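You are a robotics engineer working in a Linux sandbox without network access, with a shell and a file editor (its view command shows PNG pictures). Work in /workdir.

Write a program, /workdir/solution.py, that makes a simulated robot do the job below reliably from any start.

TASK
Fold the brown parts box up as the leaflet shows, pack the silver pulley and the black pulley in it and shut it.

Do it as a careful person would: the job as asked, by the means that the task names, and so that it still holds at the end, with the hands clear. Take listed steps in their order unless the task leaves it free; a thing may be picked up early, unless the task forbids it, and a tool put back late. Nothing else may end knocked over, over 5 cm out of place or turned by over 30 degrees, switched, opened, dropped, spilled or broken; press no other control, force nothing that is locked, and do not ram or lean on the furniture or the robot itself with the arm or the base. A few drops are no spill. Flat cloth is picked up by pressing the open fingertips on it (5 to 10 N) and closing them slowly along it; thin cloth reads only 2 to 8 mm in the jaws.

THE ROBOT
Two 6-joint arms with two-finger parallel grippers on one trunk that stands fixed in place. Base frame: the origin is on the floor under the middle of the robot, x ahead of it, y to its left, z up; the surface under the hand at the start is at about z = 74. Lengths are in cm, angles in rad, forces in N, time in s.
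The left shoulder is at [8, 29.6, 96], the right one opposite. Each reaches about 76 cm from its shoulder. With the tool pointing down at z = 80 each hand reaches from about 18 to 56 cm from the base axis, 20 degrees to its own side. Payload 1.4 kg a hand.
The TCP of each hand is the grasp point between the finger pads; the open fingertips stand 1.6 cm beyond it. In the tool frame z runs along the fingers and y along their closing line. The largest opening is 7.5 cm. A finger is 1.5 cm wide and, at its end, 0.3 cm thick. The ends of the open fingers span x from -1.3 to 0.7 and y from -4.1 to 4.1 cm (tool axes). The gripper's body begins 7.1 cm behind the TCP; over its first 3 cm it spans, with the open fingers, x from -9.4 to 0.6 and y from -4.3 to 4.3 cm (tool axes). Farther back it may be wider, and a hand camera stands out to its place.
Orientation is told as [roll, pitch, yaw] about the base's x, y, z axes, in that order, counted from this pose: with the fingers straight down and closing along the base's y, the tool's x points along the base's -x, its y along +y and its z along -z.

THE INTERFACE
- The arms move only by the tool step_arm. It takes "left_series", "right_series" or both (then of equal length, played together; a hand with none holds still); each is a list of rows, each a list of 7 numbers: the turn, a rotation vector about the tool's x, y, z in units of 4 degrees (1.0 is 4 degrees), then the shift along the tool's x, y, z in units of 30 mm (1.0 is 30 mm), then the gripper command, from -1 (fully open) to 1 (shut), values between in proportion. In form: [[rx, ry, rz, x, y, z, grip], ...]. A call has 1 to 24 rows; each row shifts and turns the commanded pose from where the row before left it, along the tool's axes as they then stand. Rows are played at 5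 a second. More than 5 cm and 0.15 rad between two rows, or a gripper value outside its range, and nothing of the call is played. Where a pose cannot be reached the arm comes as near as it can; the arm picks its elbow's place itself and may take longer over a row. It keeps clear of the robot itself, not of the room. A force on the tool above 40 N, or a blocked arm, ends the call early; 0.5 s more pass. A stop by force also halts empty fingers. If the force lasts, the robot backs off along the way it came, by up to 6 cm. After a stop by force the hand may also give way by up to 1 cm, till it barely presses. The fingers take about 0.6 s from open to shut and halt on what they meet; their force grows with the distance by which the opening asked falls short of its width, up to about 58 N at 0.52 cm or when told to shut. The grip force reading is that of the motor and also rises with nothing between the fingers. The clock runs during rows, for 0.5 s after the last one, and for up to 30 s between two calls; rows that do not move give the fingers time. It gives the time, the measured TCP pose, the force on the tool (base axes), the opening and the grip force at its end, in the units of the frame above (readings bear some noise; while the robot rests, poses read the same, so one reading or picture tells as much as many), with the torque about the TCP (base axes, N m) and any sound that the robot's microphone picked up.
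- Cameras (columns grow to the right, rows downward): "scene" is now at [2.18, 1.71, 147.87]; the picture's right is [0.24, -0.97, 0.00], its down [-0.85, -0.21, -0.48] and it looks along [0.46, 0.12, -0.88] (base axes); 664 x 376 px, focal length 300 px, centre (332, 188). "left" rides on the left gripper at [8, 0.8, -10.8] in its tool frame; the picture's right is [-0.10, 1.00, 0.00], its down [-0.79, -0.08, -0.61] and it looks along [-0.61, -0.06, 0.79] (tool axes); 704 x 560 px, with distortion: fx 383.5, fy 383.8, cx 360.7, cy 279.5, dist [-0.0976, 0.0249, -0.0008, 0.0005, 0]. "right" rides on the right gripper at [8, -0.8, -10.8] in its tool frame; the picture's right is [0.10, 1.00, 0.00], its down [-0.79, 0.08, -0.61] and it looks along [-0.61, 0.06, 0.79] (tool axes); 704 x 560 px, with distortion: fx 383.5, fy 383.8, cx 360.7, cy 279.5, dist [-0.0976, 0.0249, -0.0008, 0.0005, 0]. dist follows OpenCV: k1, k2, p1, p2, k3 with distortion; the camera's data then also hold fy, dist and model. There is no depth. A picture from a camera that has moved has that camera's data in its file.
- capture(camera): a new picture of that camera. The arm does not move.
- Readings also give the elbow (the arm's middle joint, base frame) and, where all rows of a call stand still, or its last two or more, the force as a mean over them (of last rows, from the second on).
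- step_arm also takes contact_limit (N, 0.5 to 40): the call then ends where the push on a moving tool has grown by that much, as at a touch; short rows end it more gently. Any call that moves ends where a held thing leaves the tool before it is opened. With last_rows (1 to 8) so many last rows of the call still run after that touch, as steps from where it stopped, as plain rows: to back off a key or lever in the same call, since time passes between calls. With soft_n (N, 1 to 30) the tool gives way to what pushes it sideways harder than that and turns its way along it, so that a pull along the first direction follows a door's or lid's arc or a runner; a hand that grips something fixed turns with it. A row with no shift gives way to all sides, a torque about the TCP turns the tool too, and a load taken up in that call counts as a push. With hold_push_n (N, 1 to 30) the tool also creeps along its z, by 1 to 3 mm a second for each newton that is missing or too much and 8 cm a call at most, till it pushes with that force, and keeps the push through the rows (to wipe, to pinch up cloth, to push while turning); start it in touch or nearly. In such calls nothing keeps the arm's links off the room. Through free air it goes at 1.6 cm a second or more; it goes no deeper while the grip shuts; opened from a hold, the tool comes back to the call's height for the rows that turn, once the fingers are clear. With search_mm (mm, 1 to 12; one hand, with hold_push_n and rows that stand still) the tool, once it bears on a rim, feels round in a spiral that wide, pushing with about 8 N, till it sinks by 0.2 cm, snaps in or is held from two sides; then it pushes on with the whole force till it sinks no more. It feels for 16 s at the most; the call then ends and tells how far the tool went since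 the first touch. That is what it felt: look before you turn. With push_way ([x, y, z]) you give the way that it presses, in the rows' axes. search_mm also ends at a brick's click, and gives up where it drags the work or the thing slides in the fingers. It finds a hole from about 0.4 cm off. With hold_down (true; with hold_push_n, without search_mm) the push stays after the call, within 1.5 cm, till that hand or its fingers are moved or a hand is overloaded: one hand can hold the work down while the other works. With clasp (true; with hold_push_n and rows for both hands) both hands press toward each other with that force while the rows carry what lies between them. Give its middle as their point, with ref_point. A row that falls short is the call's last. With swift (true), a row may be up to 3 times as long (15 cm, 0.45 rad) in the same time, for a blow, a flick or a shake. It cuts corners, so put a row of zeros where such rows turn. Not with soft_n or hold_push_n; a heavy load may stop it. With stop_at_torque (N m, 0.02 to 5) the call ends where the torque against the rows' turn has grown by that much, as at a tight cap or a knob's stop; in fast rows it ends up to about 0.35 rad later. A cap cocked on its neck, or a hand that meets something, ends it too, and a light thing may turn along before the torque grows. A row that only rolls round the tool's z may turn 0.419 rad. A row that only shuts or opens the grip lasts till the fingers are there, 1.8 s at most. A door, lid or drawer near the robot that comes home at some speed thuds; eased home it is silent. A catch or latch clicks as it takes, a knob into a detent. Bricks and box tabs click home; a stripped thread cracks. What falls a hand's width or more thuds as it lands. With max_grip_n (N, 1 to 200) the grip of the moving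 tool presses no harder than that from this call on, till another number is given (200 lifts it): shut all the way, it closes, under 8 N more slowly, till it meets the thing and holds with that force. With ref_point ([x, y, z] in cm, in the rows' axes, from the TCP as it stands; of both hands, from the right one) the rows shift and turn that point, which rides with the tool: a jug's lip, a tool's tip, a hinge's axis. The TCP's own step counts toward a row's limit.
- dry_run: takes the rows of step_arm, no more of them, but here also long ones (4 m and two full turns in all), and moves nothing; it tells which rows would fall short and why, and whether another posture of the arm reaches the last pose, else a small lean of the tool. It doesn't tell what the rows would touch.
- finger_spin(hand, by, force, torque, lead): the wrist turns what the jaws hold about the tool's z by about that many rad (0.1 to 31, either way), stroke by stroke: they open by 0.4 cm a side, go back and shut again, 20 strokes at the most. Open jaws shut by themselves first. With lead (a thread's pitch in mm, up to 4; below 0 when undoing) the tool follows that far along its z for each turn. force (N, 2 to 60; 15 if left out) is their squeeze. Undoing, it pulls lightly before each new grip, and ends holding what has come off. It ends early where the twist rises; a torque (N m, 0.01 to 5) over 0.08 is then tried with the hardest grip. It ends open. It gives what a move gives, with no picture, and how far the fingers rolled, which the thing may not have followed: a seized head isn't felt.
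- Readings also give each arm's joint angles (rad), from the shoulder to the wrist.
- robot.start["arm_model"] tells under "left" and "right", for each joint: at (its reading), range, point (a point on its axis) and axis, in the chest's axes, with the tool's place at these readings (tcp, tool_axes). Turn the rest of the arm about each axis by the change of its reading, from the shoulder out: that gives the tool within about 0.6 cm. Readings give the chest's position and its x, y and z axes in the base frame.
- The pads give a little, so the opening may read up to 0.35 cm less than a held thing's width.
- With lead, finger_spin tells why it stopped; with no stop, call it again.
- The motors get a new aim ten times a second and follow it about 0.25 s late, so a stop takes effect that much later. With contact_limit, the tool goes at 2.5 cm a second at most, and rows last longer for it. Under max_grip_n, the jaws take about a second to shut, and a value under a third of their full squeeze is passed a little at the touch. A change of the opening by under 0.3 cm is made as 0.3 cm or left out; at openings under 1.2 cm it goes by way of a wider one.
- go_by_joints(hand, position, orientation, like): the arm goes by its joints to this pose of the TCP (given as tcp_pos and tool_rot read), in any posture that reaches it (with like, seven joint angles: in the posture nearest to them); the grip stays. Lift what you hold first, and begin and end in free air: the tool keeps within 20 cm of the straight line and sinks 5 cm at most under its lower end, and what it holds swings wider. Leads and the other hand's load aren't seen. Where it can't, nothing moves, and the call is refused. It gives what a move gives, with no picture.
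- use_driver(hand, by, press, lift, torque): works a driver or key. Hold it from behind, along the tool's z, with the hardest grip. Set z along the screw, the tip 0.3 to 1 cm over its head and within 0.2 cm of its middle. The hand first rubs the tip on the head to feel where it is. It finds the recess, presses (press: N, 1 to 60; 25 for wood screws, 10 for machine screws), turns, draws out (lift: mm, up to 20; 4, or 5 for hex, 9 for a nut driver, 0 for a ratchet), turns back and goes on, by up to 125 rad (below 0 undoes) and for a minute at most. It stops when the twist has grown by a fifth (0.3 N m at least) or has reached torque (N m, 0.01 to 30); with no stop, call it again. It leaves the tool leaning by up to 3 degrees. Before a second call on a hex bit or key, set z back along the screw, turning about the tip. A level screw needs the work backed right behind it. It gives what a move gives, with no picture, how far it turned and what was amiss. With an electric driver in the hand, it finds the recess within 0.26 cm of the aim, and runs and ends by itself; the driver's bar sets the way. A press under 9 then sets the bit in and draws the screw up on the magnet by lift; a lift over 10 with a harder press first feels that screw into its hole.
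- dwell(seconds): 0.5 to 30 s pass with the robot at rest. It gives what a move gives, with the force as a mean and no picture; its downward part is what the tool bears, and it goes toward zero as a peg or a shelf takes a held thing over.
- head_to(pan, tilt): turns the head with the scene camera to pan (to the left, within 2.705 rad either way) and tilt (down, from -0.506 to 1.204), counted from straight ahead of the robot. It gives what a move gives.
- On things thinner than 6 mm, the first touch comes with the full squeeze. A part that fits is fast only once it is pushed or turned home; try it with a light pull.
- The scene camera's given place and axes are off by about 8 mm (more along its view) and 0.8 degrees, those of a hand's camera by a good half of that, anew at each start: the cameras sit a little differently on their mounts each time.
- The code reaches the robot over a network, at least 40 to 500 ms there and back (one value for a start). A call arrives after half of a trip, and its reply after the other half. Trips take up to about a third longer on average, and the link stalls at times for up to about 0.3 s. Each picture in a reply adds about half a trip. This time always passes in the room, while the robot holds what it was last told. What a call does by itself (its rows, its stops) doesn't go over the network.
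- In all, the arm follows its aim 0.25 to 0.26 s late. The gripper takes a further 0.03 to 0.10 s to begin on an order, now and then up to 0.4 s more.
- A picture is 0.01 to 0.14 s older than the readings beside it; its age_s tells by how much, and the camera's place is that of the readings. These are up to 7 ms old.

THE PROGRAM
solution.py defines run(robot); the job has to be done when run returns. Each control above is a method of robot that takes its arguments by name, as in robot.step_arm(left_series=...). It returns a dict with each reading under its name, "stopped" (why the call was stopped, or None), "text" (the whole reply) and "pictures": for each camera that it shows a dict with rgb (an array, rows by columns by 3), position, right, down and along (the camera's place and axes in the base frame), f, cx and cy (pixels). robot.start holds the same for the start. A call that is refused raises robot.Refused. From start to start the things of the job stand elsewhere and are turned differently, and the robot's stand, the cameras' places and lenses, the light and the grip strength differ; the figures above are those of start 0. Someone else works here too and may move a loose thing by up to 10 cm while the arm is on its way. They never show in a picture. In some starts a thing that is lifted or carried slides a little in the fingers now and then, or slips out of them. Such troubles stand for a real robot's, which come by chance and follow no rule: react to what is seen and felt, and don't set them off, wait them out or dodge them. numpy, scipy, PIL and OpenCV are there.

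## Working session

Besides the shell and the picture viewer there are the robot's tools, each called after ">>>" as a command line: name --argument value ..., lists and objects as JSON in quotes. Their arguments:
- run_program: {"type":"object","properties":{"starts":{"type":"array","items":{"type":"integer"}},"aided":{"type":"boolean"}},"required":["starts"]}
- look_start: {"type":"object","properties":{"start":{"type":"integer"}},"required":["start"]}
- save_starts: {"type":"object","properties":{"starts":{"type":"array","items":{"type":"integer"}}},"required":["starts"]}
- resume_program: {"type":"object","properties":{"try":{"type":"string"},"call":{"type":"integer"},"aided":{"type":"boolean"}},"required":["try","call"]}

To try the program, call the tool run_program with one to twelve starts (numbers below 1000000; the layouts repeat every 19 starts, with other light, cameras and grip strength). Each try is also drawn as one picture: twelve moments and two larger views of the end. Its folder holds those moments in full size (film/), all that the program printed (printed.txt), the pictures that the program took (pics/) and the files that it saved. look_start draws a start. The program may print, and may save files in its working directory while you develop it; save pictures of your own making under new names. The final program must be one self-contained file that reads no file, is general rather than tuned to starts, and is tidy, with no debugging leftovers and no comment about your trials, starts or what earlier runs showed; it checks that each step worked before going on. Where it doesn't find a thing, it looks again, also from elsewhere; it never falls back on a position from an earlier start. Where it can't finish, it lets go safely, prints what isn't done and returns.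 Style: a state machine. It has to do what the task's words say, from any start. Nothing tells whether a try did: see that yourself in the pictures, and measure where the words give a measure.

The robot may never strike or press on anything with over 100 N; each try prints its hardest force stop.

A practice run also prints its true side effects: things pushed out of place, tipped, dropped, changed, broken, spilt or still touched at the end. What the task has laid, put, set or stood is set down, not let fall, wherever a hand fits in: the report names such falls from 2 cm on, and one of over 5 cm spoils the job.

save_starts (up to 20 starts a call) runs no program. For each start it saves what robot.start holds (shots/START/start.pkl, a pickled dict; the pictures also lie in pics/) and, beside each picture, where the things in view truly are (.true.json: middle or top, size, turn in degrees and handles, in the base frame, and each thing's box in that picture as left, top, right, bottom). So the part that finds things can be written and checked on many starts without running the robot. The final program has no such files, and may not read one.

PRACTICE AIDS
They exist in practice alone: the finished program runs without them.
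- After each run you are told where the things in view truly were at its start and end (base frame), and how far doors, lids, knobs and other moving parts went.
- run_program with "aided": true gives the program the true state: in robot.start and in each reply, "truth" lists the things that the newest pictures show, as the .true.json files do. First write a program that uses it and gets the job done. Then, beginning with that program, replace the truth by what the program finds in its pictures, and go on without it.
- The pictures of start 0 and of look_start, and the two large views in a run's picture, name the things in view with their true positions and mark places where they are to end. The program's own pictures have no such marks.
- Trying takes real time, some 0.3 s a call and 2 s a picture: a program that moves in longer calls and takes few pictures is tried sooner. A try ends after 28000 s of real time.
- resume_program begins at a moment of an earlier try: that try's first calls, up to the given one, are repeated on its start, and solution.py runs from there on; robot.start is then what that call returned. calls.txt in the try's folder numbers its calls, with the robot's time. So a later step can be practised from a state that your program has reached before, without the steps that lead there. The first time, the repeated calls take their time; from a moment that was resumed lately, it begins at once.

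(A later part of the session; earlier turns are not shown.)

```bash
cd /workdir; cat s/e_job.py
```

```text
# ---------------------------------------------------------------- the job

ROLL = 36           # how far a hand leans over a panel that it folds, in degrees
COMFORT = 0.13      # least joint margin of a planned pose, in rad
BRIDGE = 0.66       # width of the wall top


class Pinch:
    """One finger stands on the card `inset` inside a crease; the other takes the panel beyond it by its edge."""

    def __init__(self, fold, hand, along, flip, pitch):
        self.fold, self.hand, self.out = fold, hand, vec(*fold.outward, 0)
        self.axis = np.cross(self.out, Z)
        self.point = vec(*fold.point, CARD) + along * self.axis
        self.R = tool(math.degrees(math.atan2(self.out[1], self.out[0])) - 90 + 180 * flip, pitch)
        self.inset = 3.0

    def way(self, roll, width, press=0.0, rows=1, jaws=None, lift=0.0):
        Q = about(self.axis, roll)
        tip = self.point - self.inset * self.out + Q @ (self.out * width / 2 + Z * tip_drop(self.R, 0)) + Z * lift
        return Way(tip, Q @ self.R, width if jaws is None else jaws, -Z * press, rows)

    def keys(self): return [self.way(0, 6, lift=7), self.way(-3, 6, lift=-3), self.way(ROLL + 4, 4, lift=-4), self.way(0, 6), self.way(ROLL, 4)]

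    def edge(self, angle, short=0.0):
        """How far out from the crease and how high over the card the panel's outer face is, that short of its edge."""
        along = self.fold.length - short
        return along * cosd(angle) + CARD / 2 * sind(angle), along * sind(angle) - CARD / 2 * (1 + cosd(angle))

    def touching(self, angle, height, short=0.0):
        """Roll and opening at which that point of the panel lies that high on the outer finger."""
        out, up = self.edge(angle, short)
        span = math.hypot(self.inset + out, up)
        return math.degrees(math.atan2(up, self.inset + out) - math.asin(min(1, height / span))), math.sqrt(max(span ** 2 - height ** 2, 0))

    def inner_finger(self, tip, R, width):
        """How far inside the crease the inner finger stands."""
        return max((self.point - tip + side * R[:, 1] * width / 2) @ self.out for side in (-1, 1))


# slack: how far along the crease a pinch may sit; inset: how far inside it the inner finger may stand
Fold = namedtuple('Fold', 'point outward length slack inset', defaults=(5.0,))
FOLDS = {'right side': Fold((9.15, 0), (1, 0), 3.92, 4), 'left side': Fold((-9.15, 0), (-1, 0), 3.92, 4),
         'inner wall': Fold((0, -12.73), (0, -1), 3.74, 3, 3.9), 'front wall': Fold((0, -8.16), (0, -1), 4.7, 3),
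         'right wing': Fold((8.68, 20.8), (1, 0), 3.14, 2.5), 'left wing': Fold((-8.68, 20.8), (-1, 0), 3.14, 2.5),
         'flap': Fold((0, 27.34), (0, 1), 3.16, 3)}
EARS = {'left front ear': (-1, -1), 'right front ear': (1, -1), 'left back ear': (-1, 1), 'right back ear': (1, 1)}


FOOT = vec(0, -8.16, CARD / 2)      # the front wall's crease


def heading(angle): return vec(0, -cosd(angle), sind(angle))
def ridge(wall, top): return FOOT + 3.91 * heading(wall) + BRIDGE * heading(wall + top)


class Clamp:
    """One finger behind the front wall, the other over the hem that it carries."""
    HEIGHT = 2.7

    def __init__(self, hand, yaw, pitch, x): self.hand, self.R, self.x = hand, tool(yaw, pitch), x

    def way(self, wall, lean, width, push=NONE, rows=1, back=0.0, jaws=None):
        Q, outer = about(X, lean), FOOT + X * self.x + self.HEIGHT * heading(wall) + CARD / 2 * heading(wall - 90)
        return Way(outer + Q @ vec(0, width / 2, back + tip_drop(self.R, 0) / 2), Q @ self.R, width if jaws is None else jaws, push, rows)

    def on_hem(self, hem, push=NONE, rows=1):
        """The front wall upright, and the hem bent by that angle."""
        span = ridge(90, hem / 2) + 1.8 * heading(90 + hem) + CARD / 2 * heading(hem) - (FOOT + self.HEIGHT * Z - CARD / 2 * Y)
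        return self.way(90, math.degrees(math.atan2(span[2], span[1])), float(np.linalg.norm(span)), push, rows)


def upright_tools(leans=(0, 14, 27)):
    """Tool axes all round, upright and leaning every way, with the lean of each."""
    return [(about(rot_z(math.radians(way)) @ X, lean) @ tool(yaw), lean) for yaw in range(0, 360, 30)
            for lean in leans for way in range(0, 360 if lean else 1, 45)]


class Job:
    def __init__(self, robot):
        self.rig = Rig(robot)
        self.arms = self.rig.arms
        self.box, self.angles = None, dict.fromkeys(NAMES[1:], 0.0)
        self.scene = None

    def angle(self, name):
        return self.angles[name] + (self.angles['wall top'] if name == 'inner wall' else 0)

    # ---- looking

    def view(self, camera):
        picture = self.rig.call('capture', camera=camera)['pictures'][camera]
        if camera in SIGN:
            return View(picture, self.arms[camera].camera(picture), self.box)
        axes = Rotation.from_matrix(np.array([picture['right'], picture['down'], picture['along']]).T).as_matrix()
        return View(picture, self.scene or Frame(axes, vec(*picture['position'])), self.box)

    def sense(self, hand=None, changed=()):
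        """Update the box from the scene camera and a hand's camera; changed: (crease, least angle, greatest angle)."""
        self.box = self.box.flat()
        views = [self.view(camera) for camera in ([hand] if hand else []) + ['scene']]
        unsure = [name for name, _, _ in changed]
        doubt = dict.fromkeys(self.angles, 0.01)
        for view in views[::-1]:
            fit_box([view], self.angles, doubt, (24, 12, 6, 3), unsure)
        angles = self.angles
        for name, low, high in changed:
            angles = scan_angle(views, angles, name, low, high)
        doubt = {name: 4 if abs(angle) > 2 or name in unsure else 0.5 for name, angle in angles.items()}
        self.angles = fit_box(views, angles, doubt, (6, 3, 2))
        self.box = views[0].box if hand else views[0].box.flat()
        return views

    # ---- planning

    def rate(self, options, avoid=()):
        """options: (hand, ways, penalty); avoid: points to keep clear of. Returns the worth of each and the spheres of its arm."""
        tips, axes, widths = (np.array([[way[k] for way in ways] for _, ways, _ in options], float) for k in range(3))
        worth, spheres = np.zeros(len(options)), np.zeros((*widths.shape, len(RADII), 3))
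        for hand in SIGN:
            mine = np.array([option[0] == hand for option in options])
            if mine.any():
                room, spheres[mine] = self.rig.room(hand, self.box.out(tips[mine]), self.box.R @ axes[mine])
                worth[mine] = np.minimum(room.min(1), 0.3)
        for i in np.nonzero((worth > 0) & (len(avoid) > 0))[0]:
            worth[i] = min(worth[i], 0.08 + gap_to_hand(avoid, tips[i], axes[i], widths[i])[tips[i, :, 2] > 0].min() / 5)
        return worth - [option[2] for option in options], spheres

    def pick(self, options, what, avoid=()):
        worth = self.rate(options, avoid)[0]
        if worth.max() < 0.03:
            raise Setback(f'no hand reaches {what}')
        return int(np.argmax(worth))

    def pick_with_holder(self, options, spots, what, avoid=(), holder_avoid=(), width=OPEN):
        """The best option together with a pose in which the other hand holds the box down."""
        worth, spheres = self.rate(options, avoid)
        poses = [(vec(*spot, CARD + tip_drop(R, width)), R, abs(pitch) + abs(roll)) for spot in spots for yaw in range(0, 360, 30)
                 for pitch in (-28, -14, 0, 12, 24) for roll in ((0,) if width else (-25, 0, 25)) for R in [tool(yaw, pitch, roll)]]
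        holds = [(hand, [Way(tip + Z * dz, R, width) for dz in (7, 0, -3)], 0.001 * lean) for hand in SIGN for tip, R, lean in poses]
        hold_worth, hold_spheres = self.rate(holds, holder_avoid)
        best = (0.03, None, None)
        for i in np.argsort(-worth)[:25]:
            for j in [j for j in np.argsort(-hold_worth) if holds[j][0] != options[i][0]][:200]:
                if min(worth[i], hold_worth[j]) > best[0]:
                    score = min(worth[i], hold_worth[j], gap_between(spheres[i], hold_spheres[j]) / 20)
                    best = max(best, (score, i, j), key=lambda b: b[0])
        if best[1] is None:
            raise Setback(f'the hands cannot work together at {what}')
        hand, ways, _ = holds[best[2]]
        self.note('pair', what, best[0], worth[best[1]], hold_worth[best[2]])
        return best[1], (hand, ways[1])

    # ---- basic moves

    def move(self, hand, ways, **options): self.rig.move({hand: ways}, self.box, **options)

    def steer(self, hand, ways, axes=(1, 1, 1), tries=1, **options):
        """Move, and trim the next moves by what the fingertips have missed along these axes of the box."""
        arm = self.arms[hand]
        for _ in range(tries):
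            self.move(hand, ways, **options)
            miss = (arm.goal[0] - arm.actual()[0]) @ self.box.R * axes
            trim = arm.trim + self.box.R @ miss * 0.8
            arm.trim, ways = trim / max(1, np.linalg.norm(trim) / 1.6), [ways[-1]._replace(rows=2)]
            if np.linalg.norm(miss) < 0.15:
                break

    def approach(self, hand, way, height=10):
        self.box = self.box.flat()
        self.rig.travel(hand, way.tip, way.R, way.width, self.box, height)

    def hold_down(self, hand, way, press):
        tip, R = way.tip, way.R
        self.approach(hand, Way(tip + Z * 7, R, way.width))
        self.move(hand, [Way(tip + Z, R), Way(tip, R, rows=3), Way(tip, R, push=-Z * press, rows=3)], max_grip_n=200)

    def let_go(self, hand):
        tip, R = self.arms[hand].goal
        self.rig.move({hand: [Way(tip, R, rows=3), Way(tip + Z, R, rows=2), Way(tip + Z * 7, R)]})

    def drag(self, goal, spots=((0, 0), (0, 3))):
        """Slide the box over the mat with two fingertips pressed on it."""
        press = 11
        for share in (1, 0.7, 0.45, 0.25):
            spin, shift = share * (goal.yaw - self.box.yaw), share * self.box.into(goal.p) * [1, 1, 0]
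            options = []
            for hand, spot, yaw, pitch in product(SIGN, spots, range(0, 360, 20), (-25, -12, 0, 15)):
                R = tool(yaw, pitch)
                tip = vec(*spot, CARD + tip_drop(R, OPEN))
                keys = [Way(t * shift + about(Z, t * spin) @ tip + Z * dz, about(Z, t * spin) @ R, OPEN)
                        for t, dz in ((0, 0), (0, 7), (0.5, -1), (1.15, -1), (1, 7))]
                options.append((hand, keys, 0.002 * abs(pitch)))
            avoid = Shape(self.angles).rims()
            if np.minimum(self.rate(options)[0], self.rate([(hand, keys[:2], 0) for hand, keys, _ in options], avoid)[0]).max() > COMFORT:
                break
        worth = np.minimum(self.rate(options)[0], self.rate([(hand, keys[:2], 0) for hand, keys, _ in options], avoid)[0])
        hand, keys, _ = options[np.argmax(worth)]
        (tip, R), (end, R1) = keys[0][:2], (keys[-1].tip - Z * 7, keys[-1].R)
        pull = unit(end - tip + 1e-6) * 0.45 * press * min(1, np.linalg.norm(end - tip) / 2) - Z * press
        self.rig.park(OTHER[hand])
        self.hold_down(hand, keys[0], press)
        self.move(hand, [Way(tip, R, push=pull, rows=2), Way(end, R1, push=pull)], pace=1.0)
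        short = (end - self.box.into(self.arms[hand].actual()[0])) * [1, 1, 0]
        self.move(hand, [Way(end + short, R1, push=pull, rows=3), Way(end, R1, push=-Z * press, rows=3)], pace=1.0)
        self.let_go(hand)
        self.box = Frame(self.box.R @ about(Z, 0.8 * spin), self.box.out(0.9 * shift))
        self.sense(hand)

    # ---- folding

    def pinch_at(self, name):
        fold = FOLDS[name]
        pinches = [Pinch(fold, hand, along, flip, pitch) for hand in SIGN for along in np.linspace(-fold.slack, fold.slack, 5)
                   for flip in (0, 1) for pitch in (-24, -12, 0, 12, 22)]
        avoid = Shape(self.angles).rims(without=[name] + ['front wall'] * (name == 'inner wall'))
        pinch = pinches[self.pick([(p.hand, p.keys(), 0.25 * abs(p.R[2, 0])) for p in pinches], 'the ' + name, avoid)]
        self.note('pinch', name, pinch.hand, pinch.point, math.degrees(math.asin(pinch.R[2, 0])))
        self.rig.park(OTHER[pinch.hand])
        return pinch

    def hover(self, hand, way):
        self.approach(hand, way)
        self.sense(hand)

    def reach_out(self, name):
        """How far beyond its crease a panel reaches, with what it carries."""
        shape, fold = Shape(self.angles), FOLDS[name]
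        carried = CARRIES[NAMES.index(name)][RIM_PANEL] & ~np.isin(RIM_PANEL, [NAMES.index(ear) for ear in EARS]) & (np.abs(RIM[:, 1] + 16.7) > 0.15)
        return float(((shape.points()[carried, :2] - fold.point) @ fold.outward).max())

    def land(self, pinch, name, roll, wide, press):
        """Come down astride the panel and stand the inner finger on the card."""
        aside = pinch.out * np.clip(pinch.inset + self.reach_out(name) + 0.8 - wide, 0, 1.5)
        above = [pinch.way(-2.3, wide, lift=lift) for lift in (7, 1)]
        self.hover(pinch.hand, above[0]._replace(tip=above[0].tip + aside))
        self.move(pinch.hand, [above[1]._replace(tip=above[1].tip + aside), pinch.way(-2.3, wide, lift=0.8, rows=2), pinch.way(-2.3, wide, 0, 2),
                               pinch.way(roll, wide, press, 4)], max_grip_n=200)

    def leave_pinch(self, pinch, name, roll, width, press, most):
        wide = min(OPEN, max(6.3, width + 1))
        self.move(pinch.hand, [pinch.way(roll, width + 0.3, press, jaws=min(OPEN, width + 1)), pinch.way(roll, wide, press * 0.8, 2),
                               pinch.way(roll / 2, wide, press / 2, 4), pinch.way(0, wide, 0, 4), pinch.way(0, wide, lift=7)],
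                  max_grip_n=200)
        self.sense(pinch.hand, [(name, -1, most)] + [('wall top', 0, most / 2)] * (name == 'inner wall'))

    def bite(self, name):
        """Take a flat panel by its cut edge and roll the hand, far enough for the panel to stay off the mat."""
        pinch, now, press = self.pinch_at(name), max(self.angle(name), 0), 32
        pinch.inset = 0.9
        hand, span = pinch.hand, pinch.inset + pinch.edge(now)[0]
        dip = -20 / span
        self.land(pinch, name, dip, min(OPEN, pinch.inset + self.reach_out(name) + 0.7), press / 3)
        self.move(hand, [pinch.way(dip, span, press / 3, 2), pinch.way(dip, span, press, 2)])
        self.move(hand, [pinch.way(dip, span, press, jaws=0), pinch.way(dip, span, press, 4, jaws=0)], max_grip_n=25)
        span = self.arms[hand].opening
        self.move(hand, [pinch.way(roll, span, press, jaws=0) for roll in range(0, 33, 4)])
        if self.arms[hand].opening > pinch.fold.length - 1:
            self.rig.wait(5)
        self.note('held', name, self.arms[hand].opening)
        self.leave_pinch(pinch, name, 32, span, press, 50)

    def lift(self, name):
        """Raise a panel that is just off the mat by rolling the hand with its edge held on the outer finger."""
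        pinch, now, press = self.pinch_at(name), self.angle(name), 26
        hand, (out, height) = pinch.hand, pinch.edge(now)
        pinch.inset = np.clip(OPEN - 0.5 - self.reach_out(name), 0.9, 2.8)
        width, roll = pinch.inset + out - 0.5, min(3, 3 * height - 1.5)
        self.land(pinch, name, roll, min(OPEN, pinch.inset + self.reach_out(name) + 0.8), press)
        self.move(hand, [pinch.way(roll, width, press, 2), pinch.way(roll, width, press)])
        pinch.inset, ways = self.arms[hand].opening - out - 0.1, []
        for angle in np.arange(now + 6, 88, 6):
            if roll < ROLL - 2:
                roll, span = pinch.touching(angle, height)
                width = min(width, span - 0.012 * (angle - now))
                ways.append(pinch.way(roll + width / 2, width, press))
        self.move(hand, ways + ways[-1:])
        self.rig.wait(10)
        self.note('held', name)
        self.leave_pinch(pinch, name, roll, width, press, 75)

    def fold(self, name, angle):
        """Bend a panel that stands well up over to that angle and hold it there, so that the crease sets."""
        pinch, now, press = self.pinch_at(name), self.angle(name), 22
        hand, arm, (out, height) = pinch.hand, self.arms[pinch.hand], pinch.edge(min(now, 90))
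        pinch.inset, steep = min(pinch.fold.inset, 6.7 - out), min(angle, 118)
        self.land(pinch, name, 3, min(OPEN, pinch.inset + max(out, 0.3) + 1), press)

        def inner_finger(): return pinch.inner_finger(self.box.into(arm.actual()[0]), self.box.R.T @ arm.actual()[1], arm.opening)
        def short(): return max(0.9, pinch.fold.length - CARD - pinch.inset * sind(ROLL))
        bias, ways = inner_finger() - pinch.inset, []
        for t in np.linspace(0.1, 1, 10):
            roll, width = pinch.touching(now + t * (steep - now), (1 - t) * height + t * short())
            ways.append(pinch.way(min(roll, ROLL) + 2, width, press))
        self.move(hand, ways + ways[-1:])
        for stage in np.array_split(np.arange(angle, 122, -5)[::-1], 3):
            if len(stage):
                pinch.inset = min(inner_finger() - bias, pinch.inset)
                self.note('held', 'inset', pinch.inset, arm.opening, arm.squeeze)
                roll, width = pinch.touching(stage[-1], 0, short())
                self.move(hand, [pinch.way(r + 2, w, press, 2) for r, w in (pinch.touching(a, 0, short()) for a in stage)])
        self.rig.wait(15)
        self.note('held', name, arm.opening, arm.squeeze)
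        self.leave_pinch(pinch, name, roll, width, press, 0.75 * angle)

    def crease(self, name, goal, most):
        """Work on a panel till it stays at the goal angle, bending it no farther than `most`."""
        for _ in range(8):
            now = self.angle(name)
            if now >= goal:
                return
            if now < 9:
                self.bite(name)
            elif now < 30 or name == 'front wall':
                self.lift(name)
            else:
                self.fold(name, most)
            self.mark(name)
        raise Setback(f'the {name} does not stay up')

    def bear_on(self, name, force):
        """Push a side wall over till its ears meet the floor, and bear on it there, so that it comes back upright."""
        fold, now = FOLDS[name], min(self.angles[name], 85)
        out = vec(*fold.outward, 0)

        def inward(angle): return Z * cosd(angle) - out * sind(angle)

        def way(R, y, angle, push=NONE, rows=1, lift=0.0):
            touch = vec(*fold.point, CARD / 2) + Y * y + 3.0 * (out * cosd(angle) + Z * sind(angle)) - inward(angle) * CARD / 2
            return Way(touch + out * (0.7 * abs(out @ R[:, 0]) + 0.3 * abs(out @ R[:, 1])) + Z * lift, R, 0.0, push, rows)
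        thumbs = [(hand, R, y, lean) for hand in SIGN for R, lean in upright_tools((0, 12)) for y in (-4, 0, 4)]
        options = [(hand, [way(R, y, a, lift=dz) for a, dz in ((now - 25, 5), (now - 25, 0), (150, 0), (150, -4))],
                    0.005 * (abs(y) + lean) + 0.1 * max(0, out @ R[:, 0])) for hand, R, y, lean in thumbs]
        i, (holder, hold) = self.pick_with_holder(options, ((0, 4), (0, -4), (0, 14), (0, -11)), 'the ' + name, holder_avoid=Shape(self.angles).rims())
        hand, R, y, _ = thumbs[i]
        self.note('bear', hand, y, R[:, 0], R[:, 2], hold.tip)
        self.rig.park(hand)
        self.hold_down(holder, hold, 20)
        self.hover(hand, way(R, y, now - 25, lift=5))
        self.steer(hand, [way(R, y, now - 25, rows=5)], max_grip_n=200)
        for stage in np.array_split(np.linspace(now, 130, 12), 4):
            self.steer(hand, [way(R, y, a, inward(a) * 4 * (a - now) / (130 - now)) for a in stage])
        self.move(hand, [way(R, y, a, -Z * f - out * min(f * 0.3, 4), 4) for a, f in ((135, 8), (142, force * 0.7), (150, force))])
        self.note('held')
        self.rig.wait(15)
        self.note('held')
        self.move(hand, [way(R, y, 145, -Z * 4 - out * 3, 5)] + [way(R, y, a) for a in np.linspace(135, 65, 8)] + [way(R, y, 65, lift=6)])
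        self.let_go(holder)
        self.sense(hand, [(name, 60, 115)] + [(ear, -60, 10) for ear in EARS if ear.startswith(name[:4])])

    def ear_way(self, name, angle, R, push=0.0, lift=0.0, rows=1):
        """Shut fingertips against the outer face of an ear that stands at this angle."""
        sx, sy = EARS[name]
        side = self.angles['right side' if sx > 0 else 'left side']
        up, inward = vec(sx * cosd(side), 0, sind(side)), vec(-sx * sind(side), 0, cosd(side))
        along, normal = cosd(angle) * sy * Y + sind(angle) * inward, cosd(angle) * inward - sind(angle) * sy * Y
        depth = 1.3
        rise = depth / max(-up @ R[:, 2], 0.5)
        outline = np.array([[x * (0.7 + 0.8 * d * (x < 0)), y * (0.3 + 0.2 * d), -d] for x in (-1, 1) for y in (-1, 1) for d in (0, rise)])
        reach, lever = (outline @ R.T @ normal).max() + CARD / 2, 2.4 - (outline @ R.T @ along).min()
        tip = vec(sx * 9.15, sy * 7.82, CARD / 2) + up * (3.72 - depth) + along * lever - normal * reach
        return Way(tip + Z * lift, R, 0.0, normal * push, rows)

    def fold_ear(self, name, angle, seconds=10):
        start = self.angles[name] - 18
        tools = upright_tools()
        options = [(hand, [self.ear_way(name, a, R, lift=dz) for a, dz in ((start, 5), (start, 0), (70, 0), (angle, 0))],
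                    0.003 * lean + 0.1 * max(0, R[1, 0] * EARS[name][1]))
                   for hand in SIGN for R, lean in tools]
        spots = ((0, 20), (0, 14), (0, 4)) if EARS[name][1] < 0 else ((0, -12), (0, -4))
        i, (holder, hold) = self.pick_with_holder(options, spots, 'the ' + name, holder_avoid=Shape(self.angles).rims())
        hand, Re = options[i][0], options[i][1][0].R
        self.note('ear', hand, holder, hold.tip, Re[:, 2], Re[:, 0])
        self.rig.park(hand)
        self.hold_down(holder, hold, 12)
        self.hover(hand, self.ear_way(name, start, Re, lift=5))
        self.move(hand, [self.ear_way(name, start, Re, rows=5)] + [self.ear_way(name, a, Re, 0.9) for a in np.linspace(start + 18, angle, 16)]
                  + [self.ear_way(name, angle, Re, 0.9, rows=2)], max_grip_n=200)
        self.rig.wait(seconds)
        self.note('held', name)
        self.move(hand, [self.ear_way(name, a, Re) for a in np.linspace(angle, 0.6 * angle - 15, 7)] + [self.ear_way(name, 0.6 * angle - 15, Re, lift=5)])
        self.let_go(holder)
        self.sense(hand, [(name, -10, 115)])

    def crease_top(self):
        """Push the inner wall upright, take it by its root and roll the hand, so that the narrow wall top stands up too."""
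        name, press = 'inner wall', 32
        pinch = self.pinch_at(name)
        hand, arm, pinch.inset = pinch.hand, self.arms[pinch.hand], 2.2
        span, wide = pinch.inset + CARD / 2, min(OPEN, pinch.inset + self.reach_out(name) + 0.8)
        self.land(pinch, name, -20 / wide, wide, press / 2)
        self.move(hand, [pinch.way(-17 / w, w, press / 2, 2) for w in np.linspace(wide - 0.5, span, 6)] + [pinch.way(-20 / span, span, press, 3)])
        self.move(hand, [pinch.way(-20 / span, span, press, jaws=0), pinch.way(-20 / span, span, press, 4, jaws=0)], max_grip_n=28)
        for roll in (-4, 0, 4, 8, 12, 16, 24, 32, 40):
            span, pinch.inset = arm.opening, arm.opening + 0.3
            self.move(hand, [pinch.way(roll, span, press, 2, jaws=0)] * 2)
        self.rig.wait(10)
        self.note('held', name, arm.opening)
        self.move(hand, [pinch.way(roll, span, press * roll / 60, 2, jaws=0) for roll in (30, 20, 12)])
        tip = pinch.way(12, span).tip
        self.move(hand, [Way(tip + Z * dz, about(pinch.axis, 12) @ pinch.R, width, rows=3) for dz, width in ((0.2, 1.5), (1, 3), (2, 5), (8, 5))], max_grip_n=200)
        self.sense(hand, [('inner wall', 0, 70), ('wall top', 0, 90)])

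    def lock(self):
        """Stand the front wall up, roll the hem down over the ears and squeeze its tabs into the slots."""
        wall, hem = self.angles['front wall'], self.angle('inner wall')
        clamps = [Clamp(hand, yaw, pitch, x) for hand in SIGN for yaw in (0, 180) for pitch in (-15, 0, 12) for x in (-4, -2, 0, 2, 4)]
        options = [(c.hand, [c.way(wall - 12, 55, OPEN, back=6), c.way(90, 55, 5), c.way(90, 0, 1), c.way(90, 0, 1, back=-3)],
                    0.1 * abs(c.R[2, 0]) + 0.01 * abs(c.x)) for c in clamps]
        shut = Shape({**self.angles, 'front wall': 90})
        i, (holder, hold) = self.pick_with_holder(options, ((0, 4), (0, 5.5), (0, 7)), 'the front wall', holder_avoid=shut.rims())
        clamp, hand = clamps[i], clamps[i].hand
        self.note('clamp', hand, clamp.x, clamp.R[:, 0], hold.tip, hold.R[:, 0], hold.R[:, 2])
        self.rig.park(hand)
        self.hold_down(holder, hold, 20)
        self.hover(hand, clamp.way(wall - 12, 55, OPEN, back=6))
        self.mark('lock hover'); self.verbose = True
        self.steer(hand, [clamp.way(wall - 12, 55, OPEN, rows=6)], max_grip_n=200)
        for stage in np.array_split(np.linspace(wall, 90, 12), 4):
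            self.steer(hand, [clamp.way(a, 55, OPEN, heading(a + 90) * min(5, (a - wall) / 5)) for a in stage])
        self.steer(hand, [clamp.on_hem(hem - 25, Y * 5, 8)])
        self.mark('upright')
        for stage in np.array_split(np.linspace(hem, 172, 18), 6):
            self.steer(hand, [clamp.on_hem(a, Y * 5 - Z * min(6, (a - hem) / 6)) for a in stage], max_grip_n=20)
        self.move(hand, [clamp.way(90, 0, 1, Y * 2 - Z * 6, 5, jaws=0)])
        self.move(hand, [clamp.way(90, 0, 1, Y * 1 - Z * 12, 5, jaws=0)])
        self.mark('squeezed')
        self.move(hand, [clamp.way(90, 0, 1, NONE, 3, jaws=0), clamp.way(90, 0, 3, NONE, 4)], max_grip_n=200)
        self.move(hand, [clamp.way(90, 0, 4, back=7)])
        self.verbose = False
        self.let_go(holder)
```

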